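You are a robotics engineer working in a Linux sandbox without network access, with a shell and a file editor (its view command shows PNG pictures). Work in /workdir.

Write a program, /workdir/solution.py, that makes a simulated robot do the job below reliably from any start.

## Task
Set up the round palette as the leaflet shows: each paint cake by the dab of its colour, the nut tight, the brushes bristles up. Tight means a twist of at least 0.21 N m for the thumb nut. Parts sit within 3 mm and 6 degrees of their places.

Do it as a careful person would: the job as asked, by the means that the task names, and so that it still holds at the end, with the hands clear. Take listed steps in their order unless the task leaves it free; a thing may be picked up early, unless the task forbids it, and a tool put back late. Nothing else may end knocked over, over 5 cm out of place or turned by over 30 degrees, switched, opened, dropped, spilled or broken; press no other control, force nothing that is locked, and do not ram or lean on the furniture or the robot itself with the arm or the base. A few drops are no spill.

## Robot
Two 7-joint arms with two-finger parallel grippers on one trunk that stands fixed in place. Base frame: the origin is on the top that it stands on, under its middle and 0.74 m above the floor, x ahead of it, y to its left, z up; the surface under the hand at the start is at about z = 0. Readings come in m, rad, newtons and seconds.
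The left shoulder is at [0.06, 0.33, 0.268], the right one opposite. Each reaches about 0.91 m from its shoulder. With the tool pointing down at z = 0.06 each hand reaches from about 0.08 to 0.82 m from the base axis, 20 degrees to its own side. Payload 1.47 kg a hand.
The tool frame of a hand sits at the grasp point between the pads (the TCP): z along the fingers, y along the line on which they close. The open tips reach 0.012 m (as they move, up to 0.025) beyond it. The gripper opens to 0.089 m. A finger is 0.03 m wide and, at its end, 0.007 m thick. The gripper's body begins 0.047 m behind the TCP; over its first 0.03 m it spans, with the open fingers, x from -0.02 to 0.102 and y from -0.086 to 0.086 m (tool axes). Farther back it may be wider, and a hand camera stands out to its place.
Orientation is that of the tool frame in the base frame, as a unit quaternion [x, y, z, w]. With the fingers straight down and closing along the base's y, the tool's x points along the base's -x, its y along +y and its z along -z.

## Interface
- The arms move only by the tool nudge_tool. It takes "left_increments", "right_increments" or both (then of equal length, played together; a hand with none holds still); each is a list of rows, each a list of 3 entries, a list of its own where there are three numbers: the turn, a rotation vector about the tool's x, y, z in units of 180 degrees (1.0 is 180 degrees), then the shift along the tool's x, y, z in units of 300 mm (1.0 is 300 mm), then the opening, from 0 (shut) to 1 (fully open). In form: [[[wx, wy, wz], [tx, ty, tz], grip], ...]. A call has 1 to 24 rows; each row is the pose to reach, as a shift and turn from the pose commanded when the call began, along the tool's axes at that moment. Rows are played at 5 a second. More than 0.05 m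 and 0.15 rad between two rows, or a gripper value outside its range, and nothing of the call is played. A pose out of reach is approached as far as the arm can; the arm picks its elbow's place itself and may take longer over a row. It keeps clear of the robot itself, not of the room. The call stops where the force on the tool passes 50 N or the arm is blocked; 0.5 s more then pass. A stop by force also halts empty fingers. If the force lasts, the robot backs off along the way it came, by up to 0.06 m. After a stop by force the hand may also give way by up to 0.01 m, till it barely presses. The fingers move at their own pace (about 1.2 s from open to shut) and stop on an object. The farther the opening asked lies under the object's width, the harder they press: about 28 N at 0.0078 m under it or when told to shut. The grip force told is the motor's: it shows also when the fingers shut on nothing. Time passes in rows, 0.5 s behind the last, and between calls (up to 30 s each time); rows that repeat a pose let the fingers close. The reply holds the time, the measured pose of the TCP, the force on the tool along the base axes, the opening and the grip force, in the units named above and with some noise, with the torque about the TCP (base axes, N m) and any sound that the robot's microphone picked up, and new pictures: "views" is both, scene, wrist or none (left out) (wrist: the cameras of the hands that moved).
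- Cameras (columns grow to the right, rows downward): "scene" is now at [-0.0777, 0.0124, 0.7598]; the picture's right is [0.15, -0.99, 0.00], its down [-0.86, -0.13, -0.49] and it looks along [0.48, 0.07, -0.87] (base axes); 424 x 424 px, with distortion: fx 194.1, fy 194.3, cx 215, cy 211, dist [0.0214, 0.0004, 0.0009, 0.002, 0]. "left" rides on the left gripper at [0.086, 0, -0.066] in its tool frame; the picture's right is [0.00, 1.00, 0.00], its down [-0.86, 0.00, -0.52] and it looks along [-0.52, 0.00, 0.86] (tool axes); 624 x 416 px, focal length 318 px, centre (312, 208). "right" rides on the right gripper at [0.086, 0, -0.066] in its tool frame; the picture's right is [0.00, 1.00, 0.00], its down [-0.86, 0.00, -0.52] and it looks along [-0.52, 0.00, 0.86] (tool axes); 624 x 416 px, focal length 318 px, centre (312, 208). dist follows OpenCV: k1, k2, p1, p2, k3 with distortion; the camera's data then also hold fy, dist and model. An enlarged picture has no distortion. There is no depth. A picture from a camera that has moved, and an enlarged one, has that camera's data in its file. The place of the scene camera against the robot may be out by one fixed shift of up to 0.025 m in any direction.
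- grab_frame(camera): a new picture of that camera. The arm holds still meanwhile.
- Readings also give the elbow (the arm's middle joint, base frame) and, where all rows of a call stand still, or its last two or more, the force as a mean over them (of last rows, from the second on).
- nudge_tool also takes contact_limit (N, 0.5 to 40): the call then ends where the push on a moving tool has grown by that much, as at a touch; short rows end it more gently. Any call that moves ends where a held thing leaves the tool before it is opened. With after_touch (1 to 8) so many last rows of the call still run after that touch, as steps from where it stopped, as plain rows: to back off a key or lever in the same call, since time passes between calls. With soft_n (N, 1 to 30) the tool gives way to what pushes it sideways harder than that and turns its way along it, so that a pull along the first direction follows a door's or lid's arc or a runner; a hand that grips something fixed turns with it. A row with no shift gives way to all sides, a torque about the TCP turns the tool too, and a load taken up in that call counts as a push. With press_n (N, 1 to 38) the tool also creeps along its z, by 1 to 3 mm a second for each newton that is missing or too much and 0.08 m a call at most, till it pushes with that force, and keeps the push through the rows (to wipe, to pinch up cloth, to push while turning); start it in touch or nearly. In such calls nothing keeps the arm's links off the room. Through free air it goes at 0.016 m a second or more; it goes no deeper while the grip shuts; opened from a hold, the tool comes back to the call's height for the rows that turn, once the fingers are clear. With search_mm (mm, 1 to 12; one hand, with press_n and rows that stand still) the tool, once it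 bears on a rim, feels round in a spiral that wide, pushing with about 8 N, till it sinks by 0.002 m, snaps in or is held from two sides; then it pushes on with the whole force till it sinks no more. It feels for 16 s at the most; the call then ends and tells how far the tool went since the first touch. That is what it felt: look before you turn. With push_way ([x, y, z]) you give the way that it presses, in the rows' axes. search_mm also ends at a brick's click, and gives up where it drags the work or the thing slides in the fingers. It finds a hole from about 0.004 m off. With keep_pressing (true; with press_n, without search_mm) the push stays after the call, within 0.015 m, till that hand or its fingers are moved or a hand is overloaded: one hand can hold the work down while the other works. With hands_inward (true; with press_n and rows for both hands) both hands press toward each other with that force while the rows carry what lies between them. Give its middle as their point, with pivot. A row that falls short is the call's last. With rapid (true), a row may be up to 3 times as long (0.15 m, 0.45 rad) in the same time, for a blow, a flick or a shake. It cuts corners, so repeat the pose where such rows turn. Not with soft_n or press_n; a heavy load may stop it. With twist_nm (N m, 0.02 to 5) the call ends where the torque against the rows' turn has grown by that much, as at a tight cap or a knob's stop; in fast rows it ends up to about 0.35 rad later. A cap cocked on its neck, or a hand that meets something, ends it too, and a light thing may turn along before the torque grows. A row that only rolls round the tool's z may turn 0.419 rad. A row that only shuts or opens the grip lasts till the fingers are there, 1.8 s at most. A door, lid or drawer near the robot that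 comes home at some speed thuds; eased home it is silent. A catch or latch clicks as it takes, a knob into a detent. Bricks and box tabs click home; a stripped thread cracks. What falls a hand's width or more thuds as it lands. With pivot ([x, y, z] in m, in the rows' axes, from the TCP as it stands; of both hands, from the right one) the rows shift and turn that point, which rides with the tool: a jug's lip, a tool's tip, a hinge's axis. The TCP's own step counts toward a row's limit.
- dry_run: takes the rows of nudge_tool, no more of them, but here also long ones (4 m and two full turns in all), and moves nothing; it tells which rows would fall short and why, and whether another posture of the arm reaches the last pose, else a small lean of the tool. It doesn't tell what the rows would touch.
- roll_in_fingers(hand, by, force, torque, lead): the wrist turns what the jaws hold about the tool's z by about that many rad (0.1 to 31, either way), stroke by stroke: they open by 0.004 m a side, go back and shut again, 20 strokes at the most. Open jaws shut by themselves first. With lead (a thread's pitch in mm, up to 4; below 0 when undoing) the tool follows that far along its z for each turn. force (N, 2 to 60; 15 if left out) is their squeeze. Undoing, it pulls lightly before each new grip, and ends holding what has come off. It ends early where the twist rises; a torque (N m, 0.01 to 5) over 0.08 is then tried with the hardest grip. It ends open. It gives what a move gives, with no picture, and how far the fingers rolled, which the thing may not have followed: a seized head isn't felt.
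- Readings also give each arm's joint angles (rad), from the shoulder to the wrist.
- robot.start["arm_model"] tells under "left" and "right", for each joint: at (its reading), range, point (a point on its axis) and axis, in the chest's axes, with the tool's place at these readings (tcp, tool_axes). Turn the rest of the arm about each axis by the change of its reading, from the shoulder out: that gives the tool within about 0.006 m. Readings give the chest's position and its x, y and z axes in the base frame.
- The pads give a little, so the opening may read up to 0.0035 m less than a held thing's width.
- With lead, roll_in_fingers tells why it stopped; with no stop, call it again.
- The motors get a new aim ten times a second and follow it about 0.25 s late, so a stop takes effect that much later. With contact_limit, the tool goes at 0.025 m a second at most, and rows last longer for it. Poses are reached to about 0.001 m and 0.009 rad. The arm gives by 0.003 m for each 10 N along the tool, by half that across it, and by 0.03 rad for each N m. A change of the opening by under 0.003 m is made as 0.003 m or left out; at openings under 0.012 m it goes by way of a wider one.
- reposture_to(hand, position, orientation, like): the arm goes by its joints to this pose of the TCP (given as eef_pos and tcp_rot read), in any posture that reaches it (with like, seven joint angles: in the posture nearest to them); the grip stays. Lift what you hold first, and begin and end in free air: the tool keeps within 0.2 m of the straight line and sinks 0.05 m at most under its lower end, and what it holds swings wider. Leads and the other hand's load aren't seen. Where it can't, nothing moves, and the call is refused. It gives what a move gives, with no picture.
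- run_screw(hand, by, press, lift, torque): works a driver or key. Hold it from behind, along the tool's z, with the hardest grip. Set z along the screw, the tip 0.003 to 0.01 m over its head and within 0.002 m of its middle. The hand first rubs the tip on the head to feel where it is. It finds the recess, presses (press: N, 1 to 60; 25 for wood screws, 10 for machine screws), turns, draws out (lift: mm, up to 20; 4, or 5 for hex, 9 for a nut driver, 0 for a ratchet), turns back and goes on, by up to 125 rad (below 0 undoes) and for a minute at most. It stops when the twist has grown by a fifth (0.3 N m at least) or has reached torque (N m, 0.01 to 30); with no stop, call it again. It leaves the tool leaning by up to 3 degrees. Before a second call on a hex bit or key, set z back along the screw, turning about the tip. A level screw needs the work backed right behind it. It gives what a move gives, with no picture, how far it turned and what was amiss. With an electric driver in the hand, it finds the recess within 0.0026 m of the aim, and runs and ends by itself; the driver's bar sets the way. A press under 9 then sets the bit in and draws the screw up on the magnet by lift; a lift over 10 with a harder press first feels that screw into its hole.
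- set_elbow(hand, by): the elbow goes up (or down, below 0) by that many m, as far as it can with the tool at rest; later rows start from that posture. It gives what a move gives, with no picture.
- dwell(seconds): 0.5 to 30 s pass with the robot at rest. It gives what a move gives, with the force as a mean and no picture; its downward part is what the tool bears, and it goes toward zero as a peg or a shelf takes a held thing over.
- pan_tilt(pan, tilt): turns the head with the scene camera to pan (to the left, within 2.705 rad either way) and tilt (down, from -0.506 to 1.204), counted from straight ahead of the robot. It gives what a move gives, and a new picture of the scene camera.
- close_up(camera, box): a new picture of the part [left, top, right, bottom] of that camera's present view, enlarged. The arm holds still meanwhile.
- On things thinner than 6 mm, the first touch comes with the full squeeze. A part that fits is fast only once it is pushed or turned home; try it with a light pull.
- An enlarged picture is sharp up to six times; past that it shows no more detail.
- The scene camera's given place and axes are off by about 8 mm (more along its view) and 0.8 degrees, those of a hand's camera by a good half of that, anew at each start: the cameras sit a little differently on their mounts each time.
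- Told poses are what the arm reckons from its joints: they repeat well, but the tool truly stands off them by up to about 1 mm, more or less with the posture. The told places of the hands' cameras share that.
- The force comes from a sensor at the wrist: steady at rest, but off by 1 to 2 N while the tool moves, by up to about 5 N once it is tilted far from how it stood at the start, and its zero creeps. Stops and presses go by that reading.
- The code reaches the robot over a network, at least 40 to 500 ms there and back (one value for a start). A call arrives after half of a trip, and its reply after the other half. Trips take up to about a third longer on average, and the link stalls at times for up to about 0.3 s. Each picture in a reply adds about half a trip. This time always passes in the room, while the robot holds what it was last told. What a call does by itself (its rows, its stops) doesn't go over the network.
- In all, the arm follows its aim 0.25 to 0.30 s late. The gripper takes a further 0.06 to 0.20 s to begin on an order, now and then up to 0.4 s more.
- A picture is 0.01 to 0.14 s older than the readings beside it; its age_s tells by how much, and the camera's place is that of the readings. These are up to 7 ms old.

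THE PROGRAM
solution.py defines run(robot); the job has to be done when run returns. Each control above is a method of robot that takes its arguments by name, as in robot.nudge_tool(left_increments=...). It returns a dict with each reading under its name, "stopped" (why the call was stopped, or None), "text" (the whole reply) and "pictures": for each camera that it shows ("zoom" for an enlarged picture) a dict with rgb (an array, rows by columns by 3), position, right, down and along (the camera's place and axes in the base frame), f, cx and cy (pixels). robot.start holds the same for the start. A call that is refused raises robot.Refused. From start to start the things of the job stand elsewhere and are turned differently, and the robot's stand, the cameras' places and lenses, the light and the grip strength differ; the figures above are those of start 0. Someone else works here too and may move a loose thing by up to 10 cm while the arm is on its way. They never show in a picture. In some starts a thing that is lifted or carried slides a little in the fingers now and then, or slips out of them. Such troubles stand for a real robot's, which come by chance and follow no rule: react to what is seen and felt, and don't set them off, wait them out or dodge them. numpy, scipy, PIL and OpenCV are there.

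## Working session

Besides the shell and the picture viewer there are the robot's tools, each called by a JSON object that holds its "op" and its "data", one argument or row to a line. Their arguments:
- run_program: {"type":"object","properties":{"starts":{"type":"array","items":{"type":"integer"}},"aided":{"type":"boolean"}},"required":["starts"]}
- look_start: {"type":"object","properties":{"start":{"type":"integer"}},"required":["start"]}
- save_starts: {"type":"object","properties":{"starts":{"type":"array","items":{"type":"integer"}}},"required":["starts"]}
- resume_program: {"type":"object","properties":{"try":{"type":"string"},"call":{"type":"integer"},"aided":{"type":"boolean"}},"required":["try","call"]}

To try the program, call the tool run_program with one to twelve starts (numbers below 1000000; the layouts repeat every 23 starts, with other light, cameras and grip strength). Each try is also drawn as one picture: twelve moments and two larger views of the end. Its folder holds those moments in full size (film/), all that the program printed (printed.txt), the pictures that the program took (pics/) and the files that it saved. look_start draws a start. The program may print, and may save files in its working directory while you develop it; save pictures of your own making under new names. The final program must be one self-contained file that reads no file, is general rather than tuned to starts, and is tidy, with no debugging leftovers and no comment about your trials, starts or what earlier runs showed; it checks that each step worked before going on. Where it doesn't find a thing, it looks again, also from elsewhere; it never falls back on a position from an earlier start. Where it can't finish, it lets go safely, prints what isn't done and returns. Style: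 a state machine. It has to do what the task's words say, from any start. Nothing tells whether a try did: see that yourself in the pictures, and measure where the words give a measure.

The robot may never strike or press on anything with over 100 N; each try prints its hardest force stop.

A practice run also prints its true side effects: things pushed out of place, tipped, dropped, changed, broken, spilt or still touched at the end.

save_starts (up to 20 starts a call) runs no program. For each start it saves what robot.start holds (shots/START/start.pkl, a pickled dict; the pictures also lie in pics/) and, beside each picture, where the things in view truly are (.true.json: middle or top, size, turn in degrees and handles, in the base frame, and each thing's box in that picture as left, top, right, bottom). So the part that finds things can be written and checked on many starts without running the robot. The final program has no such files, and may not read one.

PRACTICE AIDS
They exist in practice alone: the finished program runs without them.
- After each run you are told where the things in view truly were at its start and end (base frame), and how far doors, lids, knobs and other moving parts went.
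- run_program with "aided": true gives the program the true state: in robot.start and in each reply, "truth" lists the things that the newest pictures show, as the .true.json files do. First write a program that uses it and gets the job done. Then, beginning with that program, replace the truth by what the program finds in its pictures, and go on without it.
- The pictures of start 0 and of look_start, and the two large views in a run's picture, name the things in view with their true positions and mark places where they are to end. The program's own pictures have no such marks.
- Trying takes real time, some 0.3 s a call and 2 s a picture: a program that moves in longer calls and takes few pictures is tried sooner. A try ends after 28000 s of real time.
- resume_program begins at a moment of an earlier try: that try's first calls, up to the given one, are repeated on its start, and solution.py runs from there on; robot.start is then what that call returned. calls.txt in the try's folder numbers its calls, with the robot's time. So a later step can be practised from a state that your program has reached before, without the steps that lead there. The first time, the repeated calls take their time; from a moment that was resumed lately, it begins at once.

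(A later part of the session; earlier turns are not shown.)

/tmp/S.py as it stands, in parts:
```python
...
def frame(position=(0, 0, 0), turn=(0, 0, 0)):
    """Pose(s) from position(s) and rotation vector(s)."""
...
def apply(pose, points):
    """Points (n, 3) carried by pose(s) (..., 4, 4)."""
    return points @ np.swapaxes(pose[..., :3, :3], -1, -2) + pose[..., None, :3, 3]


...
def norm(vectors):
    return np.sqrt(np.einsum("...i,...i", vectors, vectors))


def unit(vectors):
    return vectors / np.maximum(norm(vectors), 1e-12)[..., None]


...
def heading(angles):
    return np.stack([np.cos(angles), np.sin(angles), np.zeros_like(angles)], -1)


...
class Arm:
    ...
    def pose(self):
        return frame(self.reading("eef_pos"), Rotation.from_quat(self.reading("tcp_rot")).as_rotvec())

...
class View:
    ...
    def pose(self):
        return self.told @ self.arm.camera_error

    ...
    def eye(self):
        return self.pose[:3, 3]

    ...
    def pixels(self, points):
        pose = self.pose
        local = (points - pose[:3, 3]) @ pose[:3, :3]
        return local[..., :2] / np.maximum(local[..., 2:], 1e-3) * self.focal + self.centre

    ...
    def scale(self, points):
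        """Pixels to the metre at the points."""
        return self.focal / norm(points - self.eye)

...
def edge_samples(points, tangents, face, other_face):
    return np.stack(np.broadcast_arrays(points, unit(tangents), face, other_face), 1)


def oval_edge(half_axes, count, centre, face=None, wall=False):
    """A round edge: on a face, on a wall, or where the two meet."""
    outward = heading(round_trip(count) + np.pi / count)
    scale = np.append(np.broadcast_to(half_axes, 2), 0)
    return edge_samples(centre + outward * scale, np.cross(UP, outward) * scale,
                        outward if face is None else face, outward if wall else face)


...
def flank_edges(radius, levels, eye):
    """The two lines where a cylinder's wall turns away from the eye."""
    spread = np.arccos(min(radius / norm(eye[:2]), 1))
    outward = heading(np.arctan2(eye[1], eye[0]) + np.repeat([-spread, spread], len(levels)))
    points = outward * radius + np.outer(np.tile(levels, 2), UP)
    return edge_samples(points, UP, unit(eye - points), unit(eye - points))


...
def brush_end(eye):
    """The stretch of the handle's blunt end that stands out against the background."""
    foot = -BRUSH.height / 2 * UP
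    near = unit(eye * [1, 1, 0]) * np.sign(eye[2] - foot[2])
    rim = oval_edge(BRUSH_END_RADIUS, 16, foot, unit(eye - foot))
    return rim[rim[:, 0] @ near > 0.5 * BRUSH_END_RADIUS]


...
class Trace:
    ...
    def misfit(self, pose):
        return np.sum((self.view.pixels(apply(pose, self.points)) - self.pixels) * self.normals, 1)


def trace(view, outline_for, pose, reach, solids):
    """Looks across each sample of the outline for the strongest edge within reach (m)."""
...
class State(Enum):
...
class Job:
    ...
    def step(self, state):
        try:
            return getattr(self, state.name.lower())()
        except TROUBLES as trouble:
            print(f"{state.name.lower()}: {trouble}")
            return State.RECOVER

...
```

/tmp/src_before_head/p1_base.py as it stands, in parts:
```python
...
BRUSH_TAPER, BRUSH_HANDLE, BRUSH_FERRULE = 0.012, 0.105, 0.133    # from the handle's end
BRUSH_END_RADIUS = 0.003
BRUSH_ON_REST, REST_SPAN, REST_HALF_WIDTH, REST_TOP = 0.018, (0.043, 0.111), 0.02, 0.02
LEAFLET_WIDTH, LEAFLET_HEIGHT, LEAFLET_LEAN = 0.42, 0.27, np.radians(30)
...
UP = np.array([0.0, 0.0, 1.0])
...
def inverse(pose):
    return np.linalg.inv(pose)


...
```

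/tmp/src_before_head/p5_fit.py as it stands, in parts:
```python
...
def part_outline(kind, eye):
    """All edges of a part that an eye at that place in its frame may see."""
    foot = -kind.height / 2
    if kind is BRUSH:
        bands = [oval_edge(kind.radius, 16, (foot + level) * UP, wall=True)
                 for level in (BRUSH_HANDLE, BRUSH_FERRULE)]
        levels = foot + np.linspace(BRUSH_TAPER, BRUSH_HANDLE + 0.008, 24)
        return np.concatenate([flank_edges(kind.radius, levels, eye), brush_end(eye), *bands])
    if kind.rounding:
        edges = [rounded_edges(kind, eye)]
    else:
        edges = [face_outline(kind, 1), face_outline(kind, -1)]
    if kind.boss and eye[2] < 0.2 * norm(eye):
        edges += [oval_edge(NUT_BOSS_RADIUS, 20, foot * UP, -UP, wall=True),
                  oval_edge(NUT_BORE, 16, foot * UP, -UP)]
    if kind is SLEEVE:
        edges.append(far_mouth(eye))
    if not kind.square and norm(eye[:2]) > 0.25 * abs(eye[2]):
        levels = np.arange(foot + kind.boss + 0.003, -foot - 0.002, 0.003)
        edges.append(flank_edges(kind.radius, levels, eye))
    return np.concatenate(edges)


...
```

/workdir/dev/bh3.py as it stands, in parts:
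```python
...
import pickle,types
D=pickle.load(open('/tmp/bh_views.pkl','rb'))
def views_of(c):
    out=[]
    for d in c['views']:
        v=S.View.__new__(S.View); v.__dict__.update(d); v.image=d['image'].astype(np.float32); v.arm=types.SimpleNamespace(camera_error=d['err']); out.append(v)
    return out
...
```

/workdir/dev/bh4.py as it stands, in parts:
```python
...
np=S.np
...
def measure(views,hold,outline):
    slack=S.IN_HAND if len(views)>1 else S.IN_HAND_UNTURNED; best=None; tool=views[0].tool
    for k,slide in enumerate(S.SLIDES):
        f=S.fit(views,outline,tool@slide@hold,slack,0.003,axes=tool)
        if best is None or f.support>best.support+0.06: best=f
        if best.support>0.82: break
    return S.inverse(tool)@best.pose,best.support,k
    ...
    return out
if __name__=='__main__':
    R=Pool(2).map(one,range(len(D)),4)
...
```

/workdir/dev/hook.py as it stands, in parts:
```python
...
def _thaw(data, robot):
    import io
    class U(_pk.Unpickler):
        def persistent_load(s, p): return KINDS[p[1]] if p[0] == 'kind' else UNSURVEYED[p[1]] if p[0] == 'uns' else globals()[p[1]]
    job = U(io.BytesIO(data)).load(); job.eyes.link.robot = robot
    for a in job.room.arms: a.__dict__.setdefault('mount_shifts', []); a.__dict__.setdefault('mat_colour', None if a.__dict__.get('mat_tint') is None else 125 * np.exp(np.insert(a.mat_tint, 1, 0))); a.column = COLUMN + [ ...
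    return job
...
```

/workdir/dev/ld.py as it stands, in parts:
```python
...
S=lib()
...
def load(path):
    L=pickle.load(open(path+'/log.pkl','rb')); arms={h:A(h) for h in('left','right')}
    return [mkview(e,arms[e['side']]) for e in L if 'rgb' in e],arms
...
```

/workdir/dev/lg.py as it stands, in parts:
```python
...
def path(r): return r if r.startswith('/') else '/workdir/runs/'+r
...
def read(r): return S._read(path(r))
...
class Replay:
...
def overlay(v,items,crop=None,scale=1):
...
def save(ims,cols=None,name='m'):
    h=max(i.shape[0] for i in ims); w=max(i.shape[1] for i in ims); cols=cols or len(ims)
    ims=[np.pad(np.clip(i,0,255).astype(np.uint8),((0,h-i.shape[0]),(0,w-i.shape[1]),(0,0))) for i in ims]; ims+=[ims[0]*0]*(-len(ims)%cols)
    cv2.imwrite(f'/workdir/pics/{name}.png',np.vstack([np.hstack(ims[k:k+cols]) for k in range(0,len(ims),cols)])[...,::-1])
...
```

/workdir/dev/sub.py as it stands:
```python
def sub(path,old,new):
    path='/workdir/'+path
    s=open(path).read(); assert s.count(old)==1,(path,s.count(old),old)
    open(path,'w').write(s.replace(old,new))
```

```bash
cd /workdir; cat > dev/bh5.py <<'P'
import sys; sys.path[:0]=['/workdir/dev']
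from bh3 import *
R=pickle.load(open('/tmp/bh_R.pkl','rb'))
def tip(h): return (h[:3,3]-h[:3,2]*0.081)*1e3
def dev(a,b):
    d=tip(a)-tip(b); ax=b[:3,2]; return np.array([d@ax,np.cross(ax,[0,1,0])@d,d[1]])
for name in [k for k in R[0] if not k.endswith('_p')]:
    print('=====',name)
    for nv in (1,2):
        I=[i for i,c in enumerate(D) if len(c['views'])==nv]
        sup=np.array([R[i][name][1] for i in I]); rep=np.array([S.norm(dev(R[i][name][0],R[i][name+'_p'][0])) for i in I])
        dn=np.array([dev(R[i][name][0],D[i]['nominal']) for i in I])
        print(nv,len(I),'support',np.percentile(sup,[0,2,10,50]).round(2),'repeat',np.percentile(rep,[50,90,98,100]).round(1),'n>2:',(rep>2).sum(),'vs nominal mean',dn.mean(0).round(2),'sd',dn.std(0).round(2),'max',abs(dn).max(0).round(1))
    # own-only (carry) against own+side (align)
    P=[(i-1,i) for i,c in enumerate(D) if len(c['views'])==2 and D[i-1]['state']=='CARRY' and D[i-1]['run']==c['run']]
    d=np.array([dev(R[a][name][0],R[b][name][0]) for a,b in P]); print('own vs side',len(P),d.mean(0).round(2),d.std(0).round(2),abs(d).max(0).round(1))
    I=[i for i,c in enumerate(D) if c['end'] and c['end'][0]=='RELEASE' and abs(c['end'][2])<0.003]
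    d=np.array([dev(R[i][name][0],D[i]['after']) for i in I]); g=np.array([D[i]['end'][2]*1e3 for i in I])+d[:,0]
    print('vs used',d.mean(0).round(2),d.std(0).round(2),abs(d).max(0).round(1),'gap',g.mean().round(2),g.std().round(2))
    for i,c in enumerate(D):
        if c['end'] and (c['end'][0]!='RELEASE' or abs(c['end'][2])>0.003): print(c['run'],c['pics'],c['end'][0],round(c['end'][2]*1e3,1),'vs used',dev(R[i][name][0],c['after']).round(1),'vs nominal',dev(R[i][name][0],c['nominal']).round(1),round(R[i][name][1],2))
P
python3 dev/bh5.py
```

```text
===== old
1 164 support [0.78 0.83 0.88 0.93] repeat [ 0.1  4.1  6.1 10.4] n>2: 40 vs nominal mean [0.17 0.04 0.17] sd [1.38 1.29 0.67] max [9.7 5.8 2.4]
2 131 support [0.69 0.83 0.9  0.94] repeat [0.  3.3 6.4 8.3] n>2: 21 vs nominal mean [-0.03 -0.17  0.1 ] sd [0.61 2.53 0.59] max [ 3.3 13.5  2. ]
own vs side 131 [0.26 0.06 0.04] [1.37 2.58 0.38] [10.5 13.4  1.6]
vs used [-0.   -0.01 -0.  ] [0.01 0.09 0.01] [0.  0.9 0. ] gap -0.3 0.47
027_start69 [528] RELEASE 6.1 vs used [ 0.  -0.4  0. ] vs nominal [0.1 1.8 0.9] 0.97
027_start77 [458] RECOVER 77.2 vs used [-0.   0.4 -0. ] vs nominal [-0.5  3.5 -0.3] 0.94
027_start79 [538, 542] RELEASE 7.2 vs used [ 0.  0. -0.] vs nominal [-0.1  0.2 -0.4] 0.92
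027_start79 [668, 671] RECOVER 10.7 vs used [ 1.8 -2.7 -0.1] vs nominal [  1.4 -12.5   0.6] 0.9
028_start100 [513, 516] RECOVER 77.8 vs used [-0.  0. -0.] vs nominal [ 0.5  2.1 -1. ] 0.95
028_start98 [479, 481] RECOVER 77.2 vs used [ 0.2  0.5 -0. ] vs nominal [ 0.3 -1.7  0.6] 0.93
028_start98 [498, 500] RELEASE 8.1 vs used [-0.  0. -0.] vs nominal [ 0.2 -2.5  0.5] 0.93
034_start257 [591, 594] RELEASE 4.7 vs used [-0. -0. -0.] vs nominal [-3.3  1.9  0.4] 0.9
034_start284 [525] RELEASE 7.5 vs used [ 0.  -0.1  0. ] vs nominal [0.1 3.  0.4] 0.88
034_start421 [575] RECOVER 76.6 vs used [-0. -0.  0.] vs nominal [-0.8  3.8 -0.5] 0.91
034_start96 [567, 570] RECOVER -4.4 vs used [  4.7 -14.6  -2. ] vs nominal [-0.  -4.2  0.5] 0.71
034_start96 [584, 587] RECOVER 11.1 vs used [-11.5  -0.1   0.2] vs nominal [  0.2 -10.7   1.9] 0.69
034_start96 [643, 646] RELEASE 8.9 vs used [-0. -0.  0.] vs nominal [ 1.4 -2.7  0.1] 0.93
===== new
1 164 support [0.77 0.78 0.82 0.87] repeat [ 0.1  3.3  8.5 22. ] n>2: 21 vs nominal mean [ 0.31 -0.19  0.16] sd [1.3  1.82 0.65] max [12.2 17.6  2.3]
2 131 support [0.68 0.78 0.84 0.88] repeat [0.  0.7 2.8 6.2] n>2: 5 vs nominal mean [-0.14 -0.13  0.09] sd [0.65 2.3  0.57] max [ 3.2 11.5  1.9]
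own vs side 131 [ 0.46 -0.04  0.04] [1.43 2.83 0.4 ] [13.5 16.5  1.9]
vs used [-0.07 -0.12 -0.01] [0.22 0.49 0.08] [1.1 3.4 0.4] gap -0.37 0.48
027_start69 [528] RELEASE 6.1 vs used [ 0.3 -2.7  0.1] vs nominal [ 0.4 -0.5  1. ] 0.9
027_start77 [458] RECOVER 77.2 vs used [ 0.3 -3.2  0. ] vs nominal [-0.1 -0.1 -0.2] 0.88
027_start79 [538, 542] RELEASE 7.2 vs used [-0.   0.1 -0. ] vs nominal [-0.1  0.3 -0.4] 0.88
027_start79 [668, 671] RECOVER 10.7 vs used [ 1.6  1.  -0.1] vs nominal [ 1.  -8.8  0.7] 0.76
028_start100 [513, 516] RECOVER 77.8 vs used [-0.7  0.3 -0. ] vs nominal [-0.2  2.3 -1. ] 0.84
028_start98 [479, 481] RECOVER 77.2 vs used [ 0.2  0.4 -0.1] vs nominal [ 0.3 -1.8  0.5] 0.87
028_start98 [498, 500] RELEASE 8.1 vs used [ 0.1 -0.1  0.1] vs nominal [ 0.3 -2.7  0.6] 0.87
034_start257 [591, 594] RELEASE 4.7 vs used [0.1 0.2 0. ] vs nominal [-3.2  2.1  0.5] 0.82
034_start284 [525] RELEASE 7.5 vs used [ 0.1 -2.4 -0. ] vs nominal [0.2 0.7 0.4] 0.88
034_start421 [575] RECOVER 76.6 vs used [ 0.8 -2.2  0.1] vs nominal [ 0.   1.7 -0.4] 0.85
034_start96 [567, 570] RECOVER -4.4 vs used [  4.8 -14.1  -1.7] vs nominal [ 0.1 -3.8  0.7] 0.68
034_start96 [584, 587] RECOVER 11.1 vs used [-12.3   0.3   0.3] vs nominal [ -0.6 -10.3   1.9] 0.8
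034_start96 [643, 646] RELEASE 8.9 vs used [0.3 0.  0.2] vs nominal [ 1.6 -2.7  0.3] 0.91
```

```bash
cd /workdir; cat > dev/bh6.py <<'P'
import sys; sys.path[:0]=['/workdir/dev']
from bh4 import *
R=pickle.load(open('/tmp/bh_R.pkl','rb'))
import collections
for which in (0,1):
    acc=collections.defaultdict(list)
    for i,c in enumerate(D):
        if len(c['views'])==2 and c['end'] and c['end'][0]=='RELEASE':
            V=views_of(c); v=V[which]; pose=V[0].tool@R[i]['new'][0]
            t=S.trace(v,head_edges,pose,0.001,())
            if not t: continue
            px=v.pixels(S.apply(pose,t.points)); out=v.pixels(S.apply(pose,t.points*[1.1,1.1,1]))-px
            sg=np.sign((out*t.normals).sum(1)); e=-t.misfit(pose)*sg/v.scale(pose[:3,3]+pose[:3,2]*0.07)*1e3
            for p,x,s in zip(t.points,e,t.sharp): acc[round((p[2]+0.081)*1e3,1)].append(x if s else np.nan)
    for k in sorted(acc):
        a=np.array(acc[k]); print(which,k,len(a),'blunt',np.isnan(a).mean().round(2),np.nanpercentile(a,[10,50,90]).round(2))
def tip(h): return (h[:3,3]-h[:3,2]*0.081)*1e3
ims=[]
for i,c in enumerate(D):
    if len(c['views'])==1:
        for k in('new','new_p'):
            d=S.norm(tip(R[i][k][0])-tip(c['nominal']))
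            if d>6:
                print(i,c['run'],c['pics'],k,round(d,1),R[i][k][1:],np.round(c['nominal'][:3,2],2))
                if len(ims)<12:
                    v=views_of(c)[0]; ims.append(overlay(v,[(new,v.tool@R[i][k][0],())],(240,60,400,416),2))
save(ims,6)
P
python3 dev/bh6.py
```

```text
0 135.0 250 blunt 0.04 [-0.89 -0.62 -0.26]
0 137.4 250 blunt 0.16 [-1.11 -0.76  0.31]
0 139.7 250 blunt 0.2 [-1.12 -0.55  0.97]
0 142.1 250 blunt 0.17 [-1.03 -0.43  0.85]
0 144.5 250 blunt 0.12 [-0.8  -0.25  0.58]
0 146.8 250 blunt 0.06 [-0.62 -0.09  0.49]
0 149.2 248 blunt 0.04 [-0.35 -0.    0.62]
0 151.5 248 blunt 0.03 [-0.37  0.04  0.66]
0 153.9 244 blunt 0.0 [-0.35  0.03  0.49]
0 156.3 230 blunt 0.0 [-0.33  0.03  0.37]
0 158.6 226 blunt 0.01 [-0.34 -0.02  0.28]
0 161.0 210 blunt 0.02 [-0.45 -0.11  0.15]
0 162.0 584 blunt 0.04 [-0.77 -0.22  0.15]
1 135.0 195 blunt 0.13 [-0.75  0.02  1.07]
1 137.4 215 blunt 0.07 [-0.53 -0.07  0.95]
1 139.7 224 blunt 0.03 [-0.38 -0.05  0.54]
1 142.1 225 blunt 0.04 [-0.27  0.21  0.8 ]
1 144.5 228 blunt 0.01 [-0.26  0.21  0.67]
1 146.8 232 blunt 0.0 [-0.18  0.12  0.55]
1 149.2 231 blunt 0.0 [-0.27  0.07  0.48]
1 151.5 231 blunt 0.0 [-0.32  0.04  0.39]
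1 153.9 234 blunt 0.0 [-0.31  0.12  0.58]
1 156.3 239 blunt 0.0 [-0.44  0.08  0.61]
1 158.6 242 blunt 0.0 [-0.42  0.03  0.5 ]
1 161.0 243 blunt 0.0 [-0.6  -0.03  0.44]
1 162.0 653 blunt 0.04 [-1.36 -0.52  0.3 ]
90 027_start79 [681] new_p 6.2 (np.float64(0.8191489361702128), 26) [-0.84  0.   -0.54]
118 028_start102 [566] new_p 9.6 (np.float64(0.8461538461538461), 0) [-1.  0. -0.]
145 028_start94 [470] new_p 21.0 (np.float64(0.8604651162790697), 17) [-0.84  0.   -0.54]
187 034_start257 [455] new 8.5 (np.float64(0.8809523809523809), 8) [-0.84  0.   -0.54]
187 034_start257 [455] new_p 8.5 (np.float64(0.8809523809523809), 2) [-0.84  0.   -0.54]
189 034_start257 [481] new_p 8.9 (np.float64(0.8536585365853658), 6) [-0.84  0.   -0.54]
203 034_start284 [633] new 21.4 (np.float64(0.8888888888888888), 17) [-0.93  0.   -0.36]
249 034_start397 [509] new_p 8.5 (np.float64(0.8666666666666667), 0) [ 0.92  0.   -0.38]
```

View /workdir/pics/m.png

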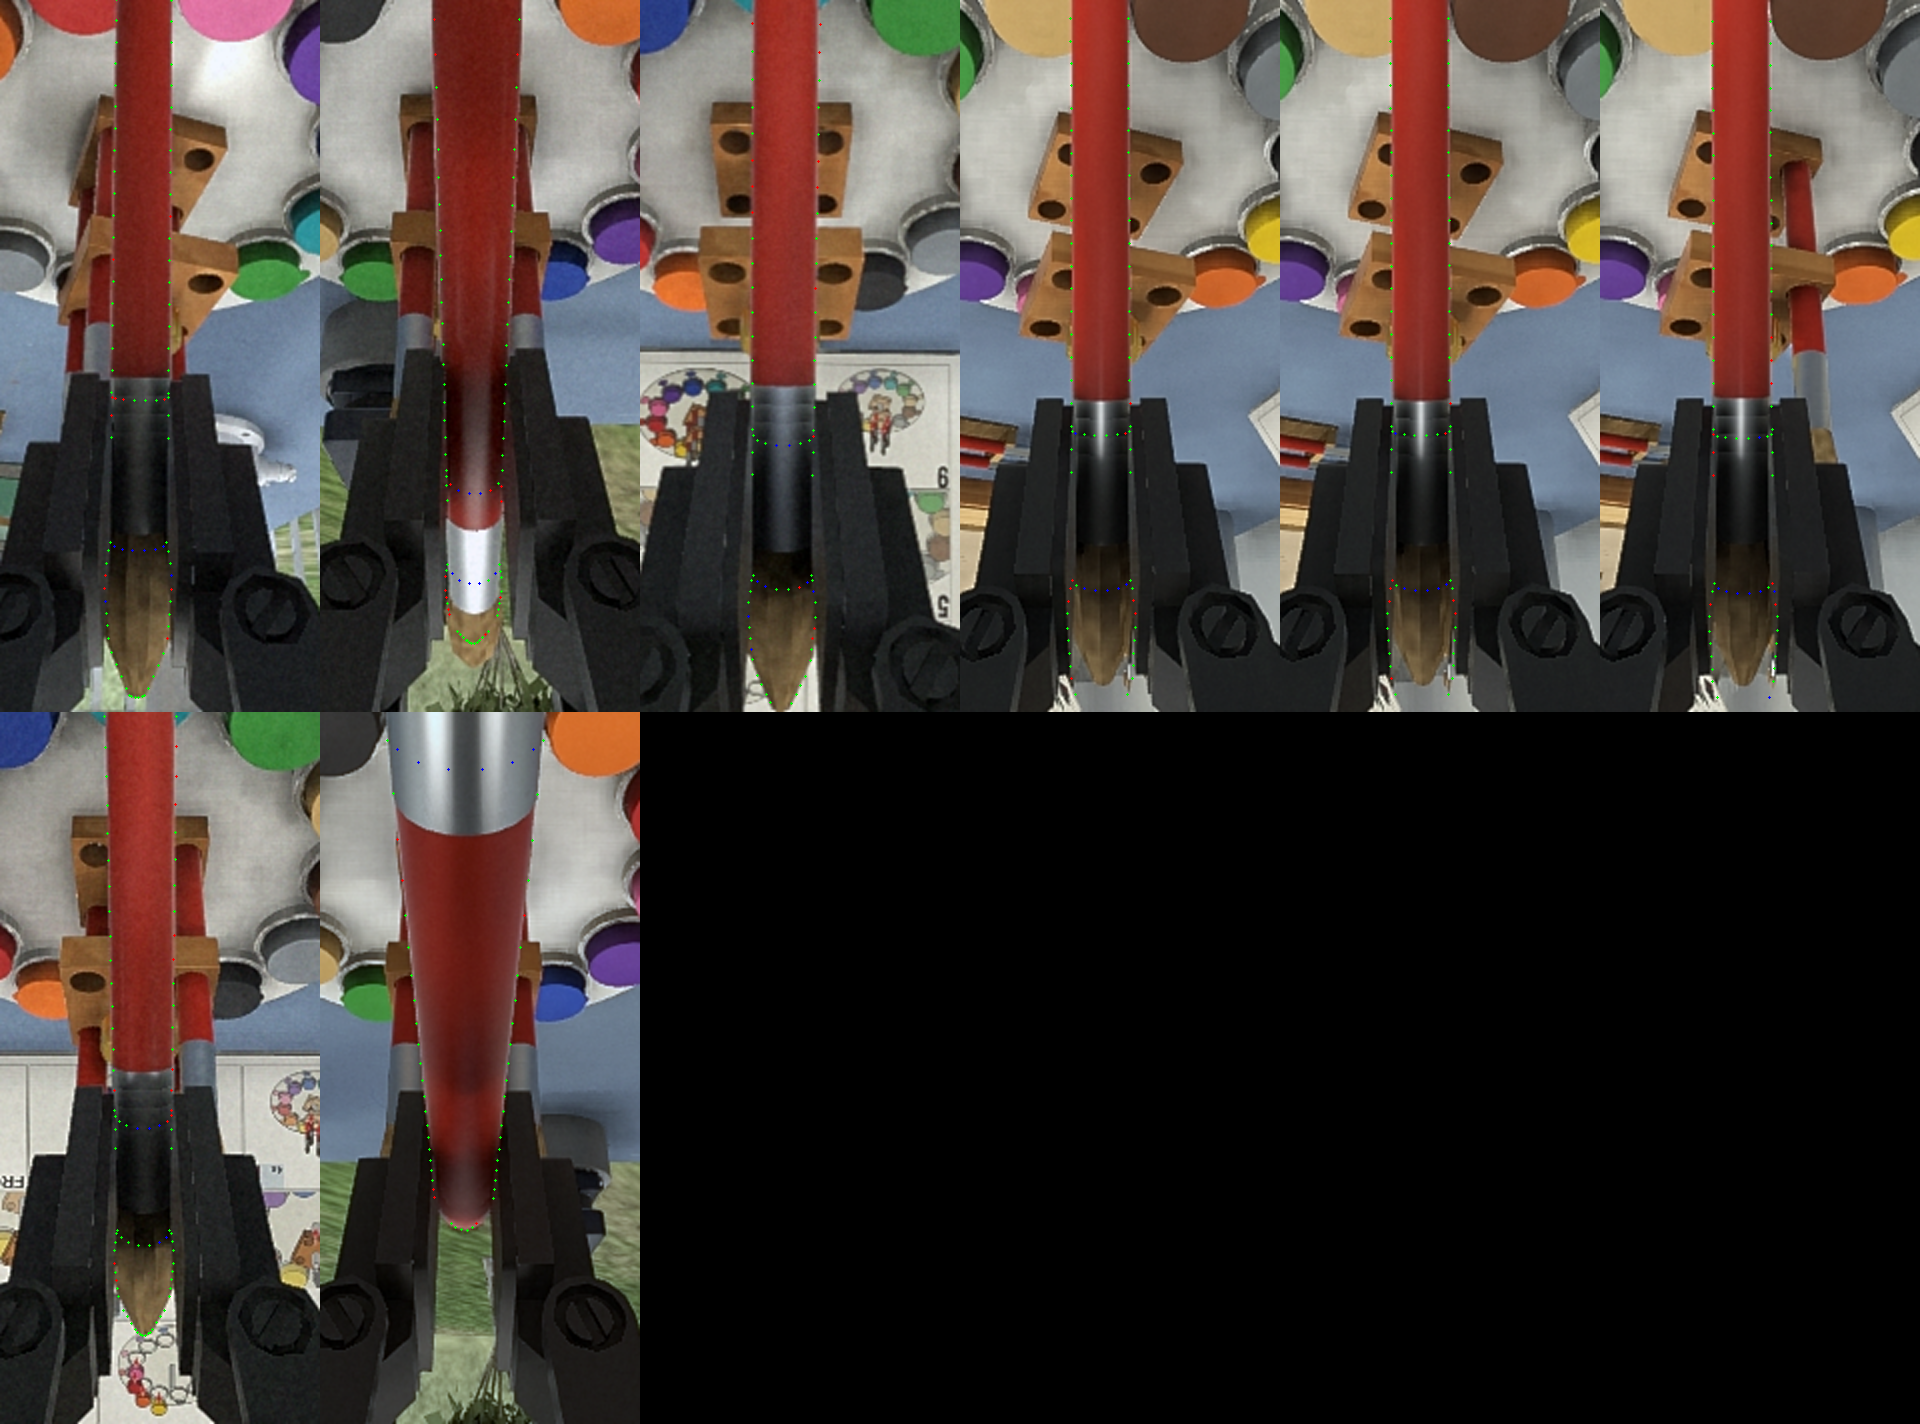

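```bash
cd /workdir; cat > dev/bh7.py <<'P'
import sys; sys.path[:0]=['/workdir/dev']
from bh3 import *
from multiprocessing import Pool
def cone(eye,levels,radii):
    slopes=np.gradient(radii,levels)
    c=(radii+slopes*(eye[2]-levels))/S.norm(eye[:2]); ok=abs(c)<1
    spread=np.arccos(c[ok]); outward=S.heading(np.arctan2(eye[1],eye[0])+np.r_[-spread,spread])
    radii,slopes,z=(np.tile(a[ok],2)[:,None] for a in (radii,slopes,levels))
    pts=outward*radii+z*S.UP
    return S.edge_samples(pts,S.UP+slopes*outward,S.unit(eye-pts),S.unit(eye-pts))
def make(nflank,nband,nhead,tip=True):
    def outline(eye):
        foot=-0.081
        E=[S.oval_edge(0.0056,nb,(foot+l)*S.UP,wall=True) for l,nb in zip((S.BRUSH_HANDLE,S.BRUSH_FERRULE),nband)]
        E+=[S.flank_edges(0.0056,foot+np.linspace(S.BRUSH_TAPER,S.BRUSH_HANDLE+0.008,nflank),eye),S.brush_end(eye)]
        if nhead: E.append(cone(eye,np.linspace(0.153,0.161,nhead)+foot,np.linspace(0.0055,0.0022,nhead)))
        if tip:
            top=0.081*S.UP; far=S.unit(eye*[1,1,0])*np.sign(top[2]-eye[2])
            rim=S.oval_edge(0.0018,16,top,S.unit(eye-top)); E.append(rim[(rim[:,0]-top)@far>0.5*0.0018])
        return np.concatenate(E)
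    return outline
from bh4 import measure
VAR={'cone8':make(24,(16,16),8,False),'cone8band':make(24,(40,24),8,False),'cone12band':make(24,(40,24),12,False),'band':make(24,(40,24),0,False)}
def one(i):
    c=D[i]; V=views_of(c); g=np.random.default_rng(i); out={}
    pert=S.frame((g.uniform(-.005,.005),0,g.uniform(-.005,.005)))
    for name,o in VAR.items():
        out[name]=measure(V,c['nominal'],o)
        out[name+'_p']=measure(V,pert@c['nominal'],o)
    return out
if __name__=='__main__':
    R=Pool(2).map(one,range(len(D)),4)
    pickle.dump(R,open('/tmp/bh_R.pkl','wb'))
P
sed -i 's/^D=pickle.load/D=pickle.load/' dev/bh3.py
export OMP_NUM_THREADS=1 OPENBLAS_NUM_THREADS=1; time python3 dev/bh7.py; python3 dev/bh5.py | grep -v "RELEASE"
```

```text
===== cone8
1 164 support [0.78 0.85 0.88 0.94] repeat [ 0.1  4.   8.1 10.6] n>2: 32 vs nominal mean [0.11 0.05 0.17] sd [0.68 1.16 0.65] max [4.2 5.3 2.2]
2 131 support [0.68 0.77 0.89 0.94] repeat [0.  0.5 1.1 6.1] n>2: 1 vs nominal mean [-0.04 -0.13  0.08] sd [0.75 2.28 0.55] max [ 4.6 11.7  1.5]
own vs side 131 [0.13 0.2  0.06] [0.45 2.68 0.42] [ 3.5 17.   2. ]
vs used [-0.03 -0.1  -0.01] [0.15 0.42 0.07] [0.9 2.9 0.3] gap -0.32 0.47
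027_start77 [458] RECOVER 77.2 vs used [ 0.3 -2.8  0. ] vs nominal [-0.2  0.4 -0.2] 0.94
027_start79 [668, 671] RECOVER 10.7 vs used [ 5.2  1.3 -0. ] vs nominal [ 4.6 -8.3  0.7] 0.76
028_start100 [513, 516] RECOVER 77.8 vs used [-0.   0.2  0. ] vs nominal [ 0.5  2.3 -0.9] 0.88
028_start98 [479, 481] RECOVER 77.2 vs used [0.3 0.3 0.1] vs nominal [ 0.4 -1.9  0.7] 0.9
034_start421 [575] RECOVER 76.6 vs used [ 0.6 -1.9  0.1] vs nominal [-0.1  2.  -0.4] 0.96
034_start96 [567, 570] RECOVER -4.4 vs used [  4.7 -14.6  -1.7] vs nominal [-0.  -4.3  0.7] 0.69
034_start96 [584, 587] RECOVER 11.1 vs used [-11.    1.2  -0.9] vs nominal [ 0.6 -9.3  0.7] 0.68
===== cone8band
1 164 support [0.74 0.83 0.88 0.93] repeat [ 0.1  1.   6.3 18.8] n>2: 15 vs nominal mean [0.11 0.01 0.17] sd [0.59 1.18 0.64] max [2.6 5.1 2.2]
2 131 support [0.69 0.78 0.86 0.92] repeat [0.  0.3 1.1 6.2] n>2: 2 vs nominal mean [-0.03 -0.15  0.08] sd [0.57 2.42 0.54] max [ 2.  12.8  1.6]
own vs side 131 [0.12 0.17 0.06] [0.33 3.09 0.43] [ 2.4 17.   2. ]
vs used [ 0.01 -0.09 -0.01] [0.12 0.44 0.07] [1.  3.  0.3] gap -0.28 0.46
027_start77 [458] RECOVER 77.2 vs used [ 0.3 -2.8  0. ] vs nominal [-0.2  0.3 -0.2] 0.95
027_start79 [668, 671] RECOVER 10.7 vs used [ 1.9 -3.  -0.1] vs nominal [  1.5 -12.8   0.6] 0.8
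028_start100 [513, 516] RECOVER 77.8 vs used [-0.1  0.2 -0. ] vs nominal [ 0.4  2.3 -1. ] 0.87
028_start98 [479, 481] RECOVER 77.2 vs used [0.1 0.3 0.2] vs nominal [ 0.2 -1.9  0.8] 0.89
034_start421 [575] RECOVER 76.6 vs used [ 0.7 -2.   0.1] vs nominal [-0.   1.9 -0.4] 0.93
034_start96 [567, 570] RECOVER -4.4 vs used [  4.6 -14.5  -1.8] vs nominal [-0.1 -4.2  0.6] 0.69
034_start96 [584, 587] RECOVER 11.1 vs used [-12.5   1.9  -1.5] vs nominal [-0.9 -8.8  0.2] 0.71
===== cone12band
1 164 support [0.75 0.83 0.89 0.93] repeat [ 0.   0.7  5.3 18.8] n>2: 10 vs nominal mean [0.09 0.08 0.16] sd [0.59 1.23 0.64] max [2.6 5.2 2.2]
2 131 support [0.68 0.76 0.84 0.92] repeat [0.  0.4 1.5 6.2] n>2: 2 vs nominal mean [-0.01 -0.13  0.07] sd [0.69 2.29 0.55] max [ 4.6 12.3  1.5]
own vs side 131 [0.08 0.24 0.06] [0.51 3.   0.43] [ 4.3 17.6  2. ]
vs used [ 0.01 -0.11 -0.01] [0.13 0.46 0.08] [1.  3.1 0.4] gap -0.29 0.46
027_start77 [458] RECOVER 77.2 vs used [ 0.3 -2.8  0. ] vs nominal [-0.1  0.3 -0.2] 0.94
027_start79 [668, 671] RECOVER 10.7 vs used [ 5.2  1.2 -0. ] vs nominal [ 4.6 -8.4  0.7] 0.74
028_start100 [513, 516] RECOVER 77.8 vs used [-0.1  0.4 -0.2] vs nominal [ 0.4  2.4 -1.1] 0.86
028_start98 [479, 481] RECOVER 77.2 vs used [0.1 0.3 0.2] vs nominal [ 0.2 -1.9  0.8] 0.87
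034_start421 [575] RECOVER 76.6 vs used [ 0.7 -2.1  0.1] vs nominal [-0.   1.8 -0.4] 0.94
034_start96 [567, 570] RECOVER -4.4 vs used [  4.6 -14.5  -1.9] vs nominal [-0.1 -4.1  0.5] 0.68
034_start96 [584, 587] RECOVER 11.1 vs used [-12.5   1.9  -1.5] vs nominal [-0.9 -8.7  0.2] 0.72
===== band
1 164 support [0.76 0.82 0.88 0.93] repeat [ 0.1  3.2 17.2 19.6] n>2: 20 vs nominal mean [ 0.03 -0.39  0.18] sd [1.16 2.09 0.65] max [ 9.8 18.6  2.5]
2 131 support [0.68 0.83 0.87 0.92] repeat [0.  0.2 3.4 7.2] n>2: 6 vs nominal mean [-0.01 -0.13  0.1 ] sd [0.55 2.58 0.59] max [ 2.1 13.8  2.1]
own vs side 131 [ 0.03 -0.4   0.05] [1.06 2.45 0.37] [10.1 14.8  1.6]
vs used [ 0.02  0.01 -0.01] [0.07 0.24 0.03] [0.7 1.8 0.2] gap -0.28 0.45
027_start77 [458] RECOVER 77.2 vs used [ 0.1 -0.9 -0. ] vs nominal [-0.3  2.2 -0.3] 0.91
027_start79 [668, 671] RECOVER 10.7 vs used [ 1.9 -2.7 -0.1] vs nominal [  1.4 -12.4   0.6] 0.87
028_start100 [513, 516] RECOVER 77.8 vs used [-0.   0.1  0. ] vs nominal [ 0.4  2.1 -1. ] 0.94
028_start98 [479, 481] RECOVER 77.2 vs used [0.1 0.4 0.1] vs nominal [ 0.2 -1.8  0.7] 0.92
034_start421 [575] RECOVER 76.6 vs used [ 0.2 -0.5  0. ] vs nominal [-0.6  3.4 -0.5] 0.87
034_start96 [567, 570] RECOVER -4.4 vs used [  4.5 -14.4  -2. ] vs nominal [-0.2 -4.1  0.4] 0.68
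034_start96 [584, 587] RECOVER 11.1 vs used [-11.8  -0.4   0.2] vs nominal [ -0.  -11.    1.9] 0.79
real	1m4.414s
user	1m55.489s
sys	0m0.416s
```

```bash
cd /workdir; cat src/p6a_find.py | sed -n 55,201p; cat dev/replay.py; grep -n "flank_edges\|outline_of\|brush_end" src/*.py
```

```text
def lying(level, bearing):
    """The pose, about the origin, of a part that lies with its axis on that level."""
    return moved(yawed(bearing) @ frame(turn=(0, np.pi / 2, 0)), level * UP)


def redness(colours):
    return tint_of(colours)[..., 0]


def shows_ferrule(view, pose, solids):
    """Whether the lacquer of a brush at pose ends where it should, as far as the view tells."""
    spots = apply(pose, np.outer(BRUSH_HANDLE - BRUSH.height / 2 + np.array([0.004, 0.006, 0.008]), UP))
    spots += unit(np.cross(pose[:3, 2], np.cross(view.eye - spots, pose[:3, 2]))) * BRUSH.radius
    return not (view.shows(spots, solids) & (redness(view.colours(spots)) > LACQUER_REDNESS)).all()


def colour_of(view, kind, pose, solids=()):
    """The name of the colour that a part of this kind shows at pose, and how far off it is."""
    spots, normals = skin_of(kind)
    face_up = abs(pose[2, 2]) > 0.7 and kind is not BRUSH
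    chosen = norm(spots[:, :2]) < 0.55 * kind.radius if face_up else normals[:, 2] == 0
    spots, normals = apply(pose, spots[chosen]), unit(normals[chosen]) @ pose[:3, :3].T
    facing = np.sum(normals * unit(view.eye - spots), 1)
    spots = spots[(facing > 0.6 * facing.max()) & view.shows(spots, solids)]
    if len(spots) < 3 or kind is BRUSH and not shows_ferrule(view, pose, solids):
        return None, np.inf
    colour = np.median(view.colours(spots), 0)
    gaps = {name: min(colour_gap(colour, look) for look in looks_of(name))
            for name in (*kind.colours, "mat", *(["white"] if kind is CAKE else []))}
    name = min(gaps, key=gaps.get)
    return (name, gaps[name]) if name in kind.colours else (None, np.inf)


def inspect(view, kind, guess, least=0.6):
    """The part of this kind that the view shows at about that pose, if there is one."""
    found = fit([view], outline_of(kind), guess, ON_A_LEVEL, 0.003)
    colour, gap = colour_of(view, kind, found.pose)
    merit = found.merit(kind) - 0.6 * gap
    return Sighting(found.pose, colour, merit) if merit > least and found.shown > 0.55 else None


def streaks(points, mask, least):
    """The patches of a map that are that long at least: (middle, bearing, length, width)."""
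    contours = cv2.findContours(mask.astype(np.uint8), cv2.RETR_EXTERNAL, cv2.CHAIN_APPROX_NONE)[0]
    cell = points[0, 1, 0] - points[0, 0, 0]
    for contour in contours:
        middle, sides, angle = cv2.minAreaRect(contour)
        if max(sides) * cell >= least:
            yield (points[0, 0] * [1, 1, 0] + np.append(middle, 0) * cell,
                   np.radians(angle + 90 * (sides[1] > sides[0])), max(sides) * cell, min(sides) * cell)


def brush_guesses(view, centre, reach):
    """Poses in which a brush may lie on a rest: streaks of red with wood beside them."""
    points, colours = view.plan(centre, reach + BRUSH.height, BRUSH_ON_REST)
    red = redness(cv2.blur(colours, (3, 3))) > LACQUER_REDNESS
    beside = np.array([(0, side, along) for side in (-0.012, 0.012) for along in (-0.01, 0, 0.01)])
    for middle, bearing, length, width in streaks(points, red, 0.06):
        for way in (bearing, bearing + np.pi) if width < 0.02 and length < 0.125 else ():
            pose = moved(lying(BRUSH_ON_REST, way),
                         middle + heading(way) * (length / 2 + BRUSH.height / 2 - BRUSH_HANDLE))
            wooden = tint_of(view.colours(apply(pose, beside))) @ [1, -1] > 0.2
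            if wooden.sum() >= 2 and norm(pose[:2, 3] - centre[:2]) < reach:
                yield pose


def overlap(kind, pose, other):
    """Whether two poses are too near each other to be those of two parts."""
    return solid_of(kind, other).distance(pose[:3, 3]) < (0.016 if kind is BRUSH else kind.radius / 2)


def distinct(kind, found):
    """The surest sighting of each part, the surest first."""
    kept = []
    for sighting in sorted(filter(None, found), key=lambda sighting: -sighting.merit):
        if not any(overlap(kind, sighting.pose, other.pose) for other in kept):
            kept.append(sighting)
    return kept


def sightings(view, kind, centre, reach):
    """The parts of this kind that stand within reach of centre, the surest first."""
    if kind is BRUSH:
        guesses = brush_guesses(view, centre, reach)
    else:
        guesses = matches(view, face_outline(kind), resting(kind), centre, reach)
        guesses = [guess for guess in guesses if colour_of(view, kind, guess)[1] < 0.5]
    return distinct(kind, [inspect(view, kind, guess) for guess in guesses])


def chart_mat(views, centre):
    """A map of the table: (its points, where it was seen, where the mat lies bare)."""
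    seen = bare = False
    for view in views:
        points, colours = view.plan(centre, 0.85, 0, 0.005)
        shown = view.shows(points)
        seen = seen | shown
        bare = bare | shown & looks_like_mat(colours)
    regions = ndimage.label(ndimage.binary_opening(bare))[0]
    return points, seen, regions == 1 + np.bincount(regions.ravel())[1:].argmax()


def backdrop(points, bare, dish):
    """Solids for the leaflet, the wall and the corners of the table before it.

    The leaflet shows as a notch in the mat's far edge.
    """
    xs, ys = points[0, :, 0], points[:, 0, 1]
    rows = bare.any(1) & (np.abs(ys - dish[1, 3]) < 0.55)
    far_edge = np.percentile(np.where(bare, xs, 0).max(1)[rows], 80)
    depths = np.where(bare & (xs < far_edge - 0.06), xs, dish[0, 3] + DISH_RADIUS).max(1)
    runs = ndimage.label(rows & (depths < far_edge - 0.09))[0]
    along = runs == 1 + np.bincount(runs, minlength=2)[1:].argmax()
    if not along.any() or np.ptp(ys[along]) < 0.7 * LEAFLET_WIDTH:
        raise Setback("the leaflet is not to be seen")
    middle = ys[along].mean()
    slope, front = stats.siegelslopes(depths[along], ys[along] - middle)
    if abs(slope) > 0.4 or np.median(np.abs(front + slope * (ys - middle) - depths)[along]) > 0.015:
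        raise Setback("the leaflet's foot is not to be made out")
    foot = moved(yawed(-np.arctan(slope)), (front, middle, 0))
    length = LEAFLET_HEIGHT / np.cos(LEAFLET_LEAN)
    half_width = max(LEAFLET_WIDTH, np.ptp(ys[along])) / 2 + 0.005
    leaflet = foot @ frame(turn=(0, LEAFLET_LEAN, 0)) @ frame((0.08, 0, length / 2))
    corners = [frame((front + 0.25, middle + side, 0)) for side in (-1, 1)]
    return [Solid(leaflet, (0.08, half_width), length / 2),
            Solid(frame((far_edge + 0.49, middle, 0)), (0.5, 2), 1.5),
            *[Solid(corner, (0.2, 0.52), LEAFLET_HEIGHT) for corner in corners]]


def clutter(points, seen, bare, known):
    """Solids for whatever else lies on the mat."""
    hull = cv2.convexHull(np.argwhere(bare)[:, ::-1].astype(np.int32))
    table = cv2.fillConvexPoly(np.zeros(bare.shape, np.uint8), hull, 1)
    unexplained = ndimage.binary_erosion(table, iterations=4) & seen & ~bare
    unexplained[unexplained] = nearest(known, points[unexplained] + 0.004 * UP) > 0.008
    unexplained = ndimage.binary_opening(unexplained, np.ones((5, 5)))
    return [Solid(moved(yawed(bearing), middle), (length / 2, width / 2), CLUTTER_HEIGHT)
            for middle, bearing, length, width in streaks(points, unexplained, 0.08)]


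def rest_under(brush):
    """The piece of a rest that carries a brush in that pose."""
    middle = brush[:3, 3] + brush[:3, 2] * (np.mean(REST_SPAN) - BRUSH.height / 2)
    pose = moved(yawed(bearing_of(brush)), middle * [1, 1, 0])
    return Solid(pose, (np.ptp(REST_SPAN) / 2, REST_HALF_WIDTH), REST_TOP)

# replays logged states with the present source and compares the calls:  replay.py RUN [every]
import sys; sys.path[:0]=['/workdir/dev']
from lg import *
r=sys.argv[1]; L=read(r); st=[e for e in L if e[0]=='state']; step=int(sys.argv[2]) if len(sys.argv)>2 else 1
class Cmp(Replay):
    def __getattr__(s,name):
        inner=Replay.__getattr__(s,name)
        def call(**kw):
            e=s.q[0]
            def flat(x): return [z for y in x for z in flat(y)] if isinstance(x,(list,tuple)) else [x] if not isinstance(x,str) else []
            a,b=flat(list(kw.values())),flat(list(e[3].values()))
            if e[2]!=name or len(a)!=len(b) or not np.allclose(a,b,atol=2e-3): raise KeyError(f'differs at {e[1]} {name} {e[2]}')
            return inner(**kw)
        return call
ok=0
for a,b in list(zip(st,st[1:]))[::step]:
    job=S._thaw(a[3],Cmp(r,L,a[1]))
    try: nxt=job.step(S.State[a[2]])
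    except KeyError as x: print(a[1],a[2],a[4],x); continue
    if nxt.name!=b[2]: print(a[1],a[2],a[4],'next',nxt,b[2])
    else: ok+=1
print('same',ok)
src/p5_fit.py:37:def flank_edges(radius, levels, eye):
src/p5_fit.py:56:def brush_end(eye):
src/p5_fit.py:97:        return np.concatenate([flank_edges(kind.radius, levels, eye), brush_end(eye), *bands])
src/p5_fit.py:109:        edges.append(flank_edges(kind.radius, levels, eye))
src/p6a_find.py:46:def outline_of(kind):
src/p6a_find.py:91:    found = fit([view], outline_of(kind), guess, ON_A_LEVEL, 0.003)
src/p6b_seek.py:89:        fits = [fit(views, outline_of(kind), pose, ANY_WAY, 0.003, solids) for pose in poses]
src/p7_eyes.py:126:        found = fit([view], outline_of(kind), dish @ slot.pose,
src/p7_eyes.py:142:            found = fit(views, outline_of(kind), guess, slack, 0.003, axes=view.tool)
```

```bash
cd /workdir; python3 - <<'P'
import sys; sys.path[:0]=['/workdir/dev']
from sub import sub
sub('src/p5_fit.py','''def flank_edges(radius, levels, eye):
    """The two lines where a cylinder's wall turns away from the eye."""
    spread = np.arccos(min(radius / norm(eye[:2]), 1))
    outward = heading(np.arctan2(eye[1], eye[0]) + np.repeat([-spread, spread], len(levels)))
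    points = outward * radius + np.outer(np.tile(levels, 2), UP)
    return edge_samples(points, UP, unit(eye - points), unit(eye - points))
''','''def flank_edges(radius, levels, eye, slope=0.0):
    """The two lines where a round wall turns away from the eye; radius is that at the first level."""
    spread = np.arccos(np.clip((radius + slope * (eye[2] - levels[0])) / norm(eye[:2]), -1, 1))
    outward = heading(np.arctan2(eye[1], eye[0]) + np.repeat([-spread, spread], len(levels)))
    levels = np.tile(levels, 2)[:, None]
    points = outward * (radius + slope * (levels - levels[0])) + levels * UP
    return edge_samples(points, UP + slope * outward, unit(eye - points), unit(eye - points))
''')
sub('src/p5_fit.py','''        bands = [oval_edge(kind.radius, 16, (foot + level) * UP, wall=True)
                 for level in (BRUSH_HANDLE, BRUSH_FERRULE)]
        levels = foot + np.linspace(BRUSH_TAPER, BRUSH_HANDLE + 0.008, 24)
        return np.concatenate([flank_edges(kind.radius, levels, eye), brush_end(eye), *bands])
''','''        bands = [oval_edge(kind.radius, count, (foot + level) * UP, wall=True)
                 for level, count in ((BRUSH_HANDLE, 40), (BRUSH_FERRULE, 24))]
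        handle = flank_edges(kind.radius, foot + np.linspace(BRUSH_TAPER, BRUSH_HANDLE + 0.008, 24), eye)
        point = flank_edges(kind.radius, foot + np.linspace(*BRUSH_POINT, 8), eye, BRUSH_POINT_SLOPE)
        return np.concatenate([handle, point, brush_end(eye), *bands])
''')
sub('src/p1_base.py','''BRUSH_END_RADIUS = 0.003
''','''BRUSH_POINT, BRUSH_POINT_SLOPE = (0.1528, 0.161), -0.415          # where the bristles narrow
BRUSH_END_RADIUS = 0.003
''')
P
cat > dev/bh8.py <<'P'
# old against new brush outline in the other uses
import sys; sys.path[:0]=['/workdir/dev']
from lg import *
import pickle
from multiprocessing import Pool
def old(eye):
    foot=-0.081
    bands=[S.oval_edge(0.0056,16,(foot+l)*S.UP,wall=True) for l in (S.BRUSH_HANDLE,S.BRUSH_FERRULE)]
    return np.concatenate([S.flank_edges(0.0056,foot+np.linspace(S.BRUSH_TAPER,S.BRUSH_HANDLE+0.008,24),eye),S.brush_end(eye),*bands])
_of=S.outline_of; _fit=S.fit; REC=[]; tag=[None]
def outline_of(kind):
    f=_of(kind)
    if kind is S.BRUSH:
        g=lambda eye:f(eye); g.brush=True; return g
    return f
def fit(views,o,guess,slack,reach,*a,**k):
    if getattr(o,'brush',0):
        n=_fit(views,o,guess,slack,reach,*a,**k); p=_fit(views,old,guess,slack,reach,*a,**k)
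        REC.append((*tag[0],sys._getframe(1).f_code.co_name,p.support,n.support,p.shown,n.shown,S.inverse(p.pose)@n.pose)); return p
    return _fit(views,o,guess,slack,reach,*a,**k)
S.outline_of=outline_of; S.fit=fit
def one(r):
    REC.clear(); L=read(r); st=[e for e in L if e[0]=='state']
    for a in st:
        if a[2] in('SURVEY','REVIEW') or a[4]=='brush' and a[2] in('APPROACH','GRASP','VERIFY','SEARCH'):
            job=S._thaw(a[3],Replay(r,L,a[1])); tag[0]=(r,a[1],a[2])
            try: job.step(S.State[a[2]])
            except (AssertionError,IndexError) as x: print(r,a[1],a[2],'diverged',x)
    read.cache_clear()
    return list(REC)
if __name__=='__main__':
    runs=sorted(d.split('/')[-1] for p in('034','028') for d in glob.glob(f'/workdir/runs/{p}_*'))
    pickle.dump(sum(Pool(2).map(one,runs,1),[]),open('/tmp/bh8.pkl','wb'))
P
export OMP_NUM_THREADS=1 OPENBLAS_NUM_THREADS=1; time timeout 570 python3 dev/bh8.py | tail -30
```

```text
grasp: the left hand was stopped: stopped in row 6 (left hand): the held thing left the tool; the commanded pose is now the measured one
028_start96 0 SURVEY diverged (55, 'reposture_to', 'grab_frame')
approach: the brush is not where it was
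grasp: there is no room for the fingers at the brush
grasp: the right hand was stopped: stopped in row 5 (right hand): the held thing left the tool; the commanded pose is now the measured one
real	7m22.771s
user	13m25.015s
sys	0m23.835s
```

```bash
cd /workdir; python3 - <<'P'
import pickle,numpy as np,collections
R=pickle.load(open('/tmp/bh8.pkl','rb')); G=collections.defaultdict(list)
for r in R: G[(r[2],r[3])].append(r)
for k,v in G.items():
    a=np.array([r[4:8] for r in v]); good=a[:,0]>0.7
    d=np.array([np.linalg.norm(r[8][:3,3])*1e3 for r in v])
    print(k,len(v),'good',good.sum(),'old',np.percentile(a[good,0],[2,10,50]).round(2),'new',np.percentile(a[good,1],[0,2,10,50]).round(2),'shown',np.percentile(a[good,2],[2,10,50]).round(2),np.percentile(a[good,3],[2,10,50]).round(2),'shift',np.percentile(d[good],[50,90,100]).round(2),'| poor',(~good).sum(), (a[~good,1]>0.7).sum())
    if k[1]=='seat_of':
        po=(a[:,0]>0.6)&(a[:,2]>0.3); pn=(a[:,1]>0.6)&(a[:,3]>0.3); print('   pass old',po.sum(),'new',pn.sum(),'lost',(po&~pn).sum(), a[po&~pn].round(2).tolist())
P
```

```text
('SURVEY', 'inspect') 421 good 393 old [0.72 0.76 0.94] new [0.44 0.63 0.71 0.93] shown [0.31 0.66 1.  ] [0.24 0.47 1.  ] shift [0.23 0.73 9.64] | poor 28 1
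('APPROACH', 'inspect') 280 good 264 old [0.8  0.89 0.96] new [0.62 0.82 0.9  0.96] shown [0.88 0.94 1.  ] [0.72 0.78 1.  ] shift [0.07 0.15 2.13] | poor 16 0
('GRASP', 'inspect') 278 good 265 old [0.81 0.86 0.94] new [0.7  0.84 0.91 0.96] shown [0.88 0.93 1.  ] [0.72 0.77 1.  ] shift [0.06 0.13 1.23] | poor 13 0
('VERIFY', 'seat_of') 93 good 92 old [0.78 0.82 0.9 ] new [0.67 0.73 0.84 0.92] shown [0.49 0.66 0.73] [0.57 0.59 0.72] shift [0.25 0.85 1.57] | poor 1 1
   pass old 93 new 93 lost 0 []
('REVIEW', 'seat_of') 135 good 126 old [0.75 0.81 0.9 ] new [0.   0.69 0.8  0.9 ] shown [0.09 0.13 0.67] [0.07 0.1  0.57] shift [0.11 0.52 2.49] | poor 9 0
   pass old 93 new 92 lost 2 [[0.9, 0.93, 0.31, 0.28], [0.95, 0.93, 0.31, 0.29]]
('SEARCH', 'locate') 1480 good 1218 old [0.71 0.74 0.88] new [0.14 0.56 0.59 0.81] shown [0.85 1.   1.  ] [0.85 1.   1.  ] shift [ 1.3   6.63 45.47] | poor 262 6
('SEARCH', 'inspect') 37 good 33 old [0.71 0.75 0.94] new [0.52 0.52 0.57 0.95] shown [0.68 1.   1.  ] [0.67 1.   1.  ] shift [0.15 0.79 2.16] | poor 4 0
```

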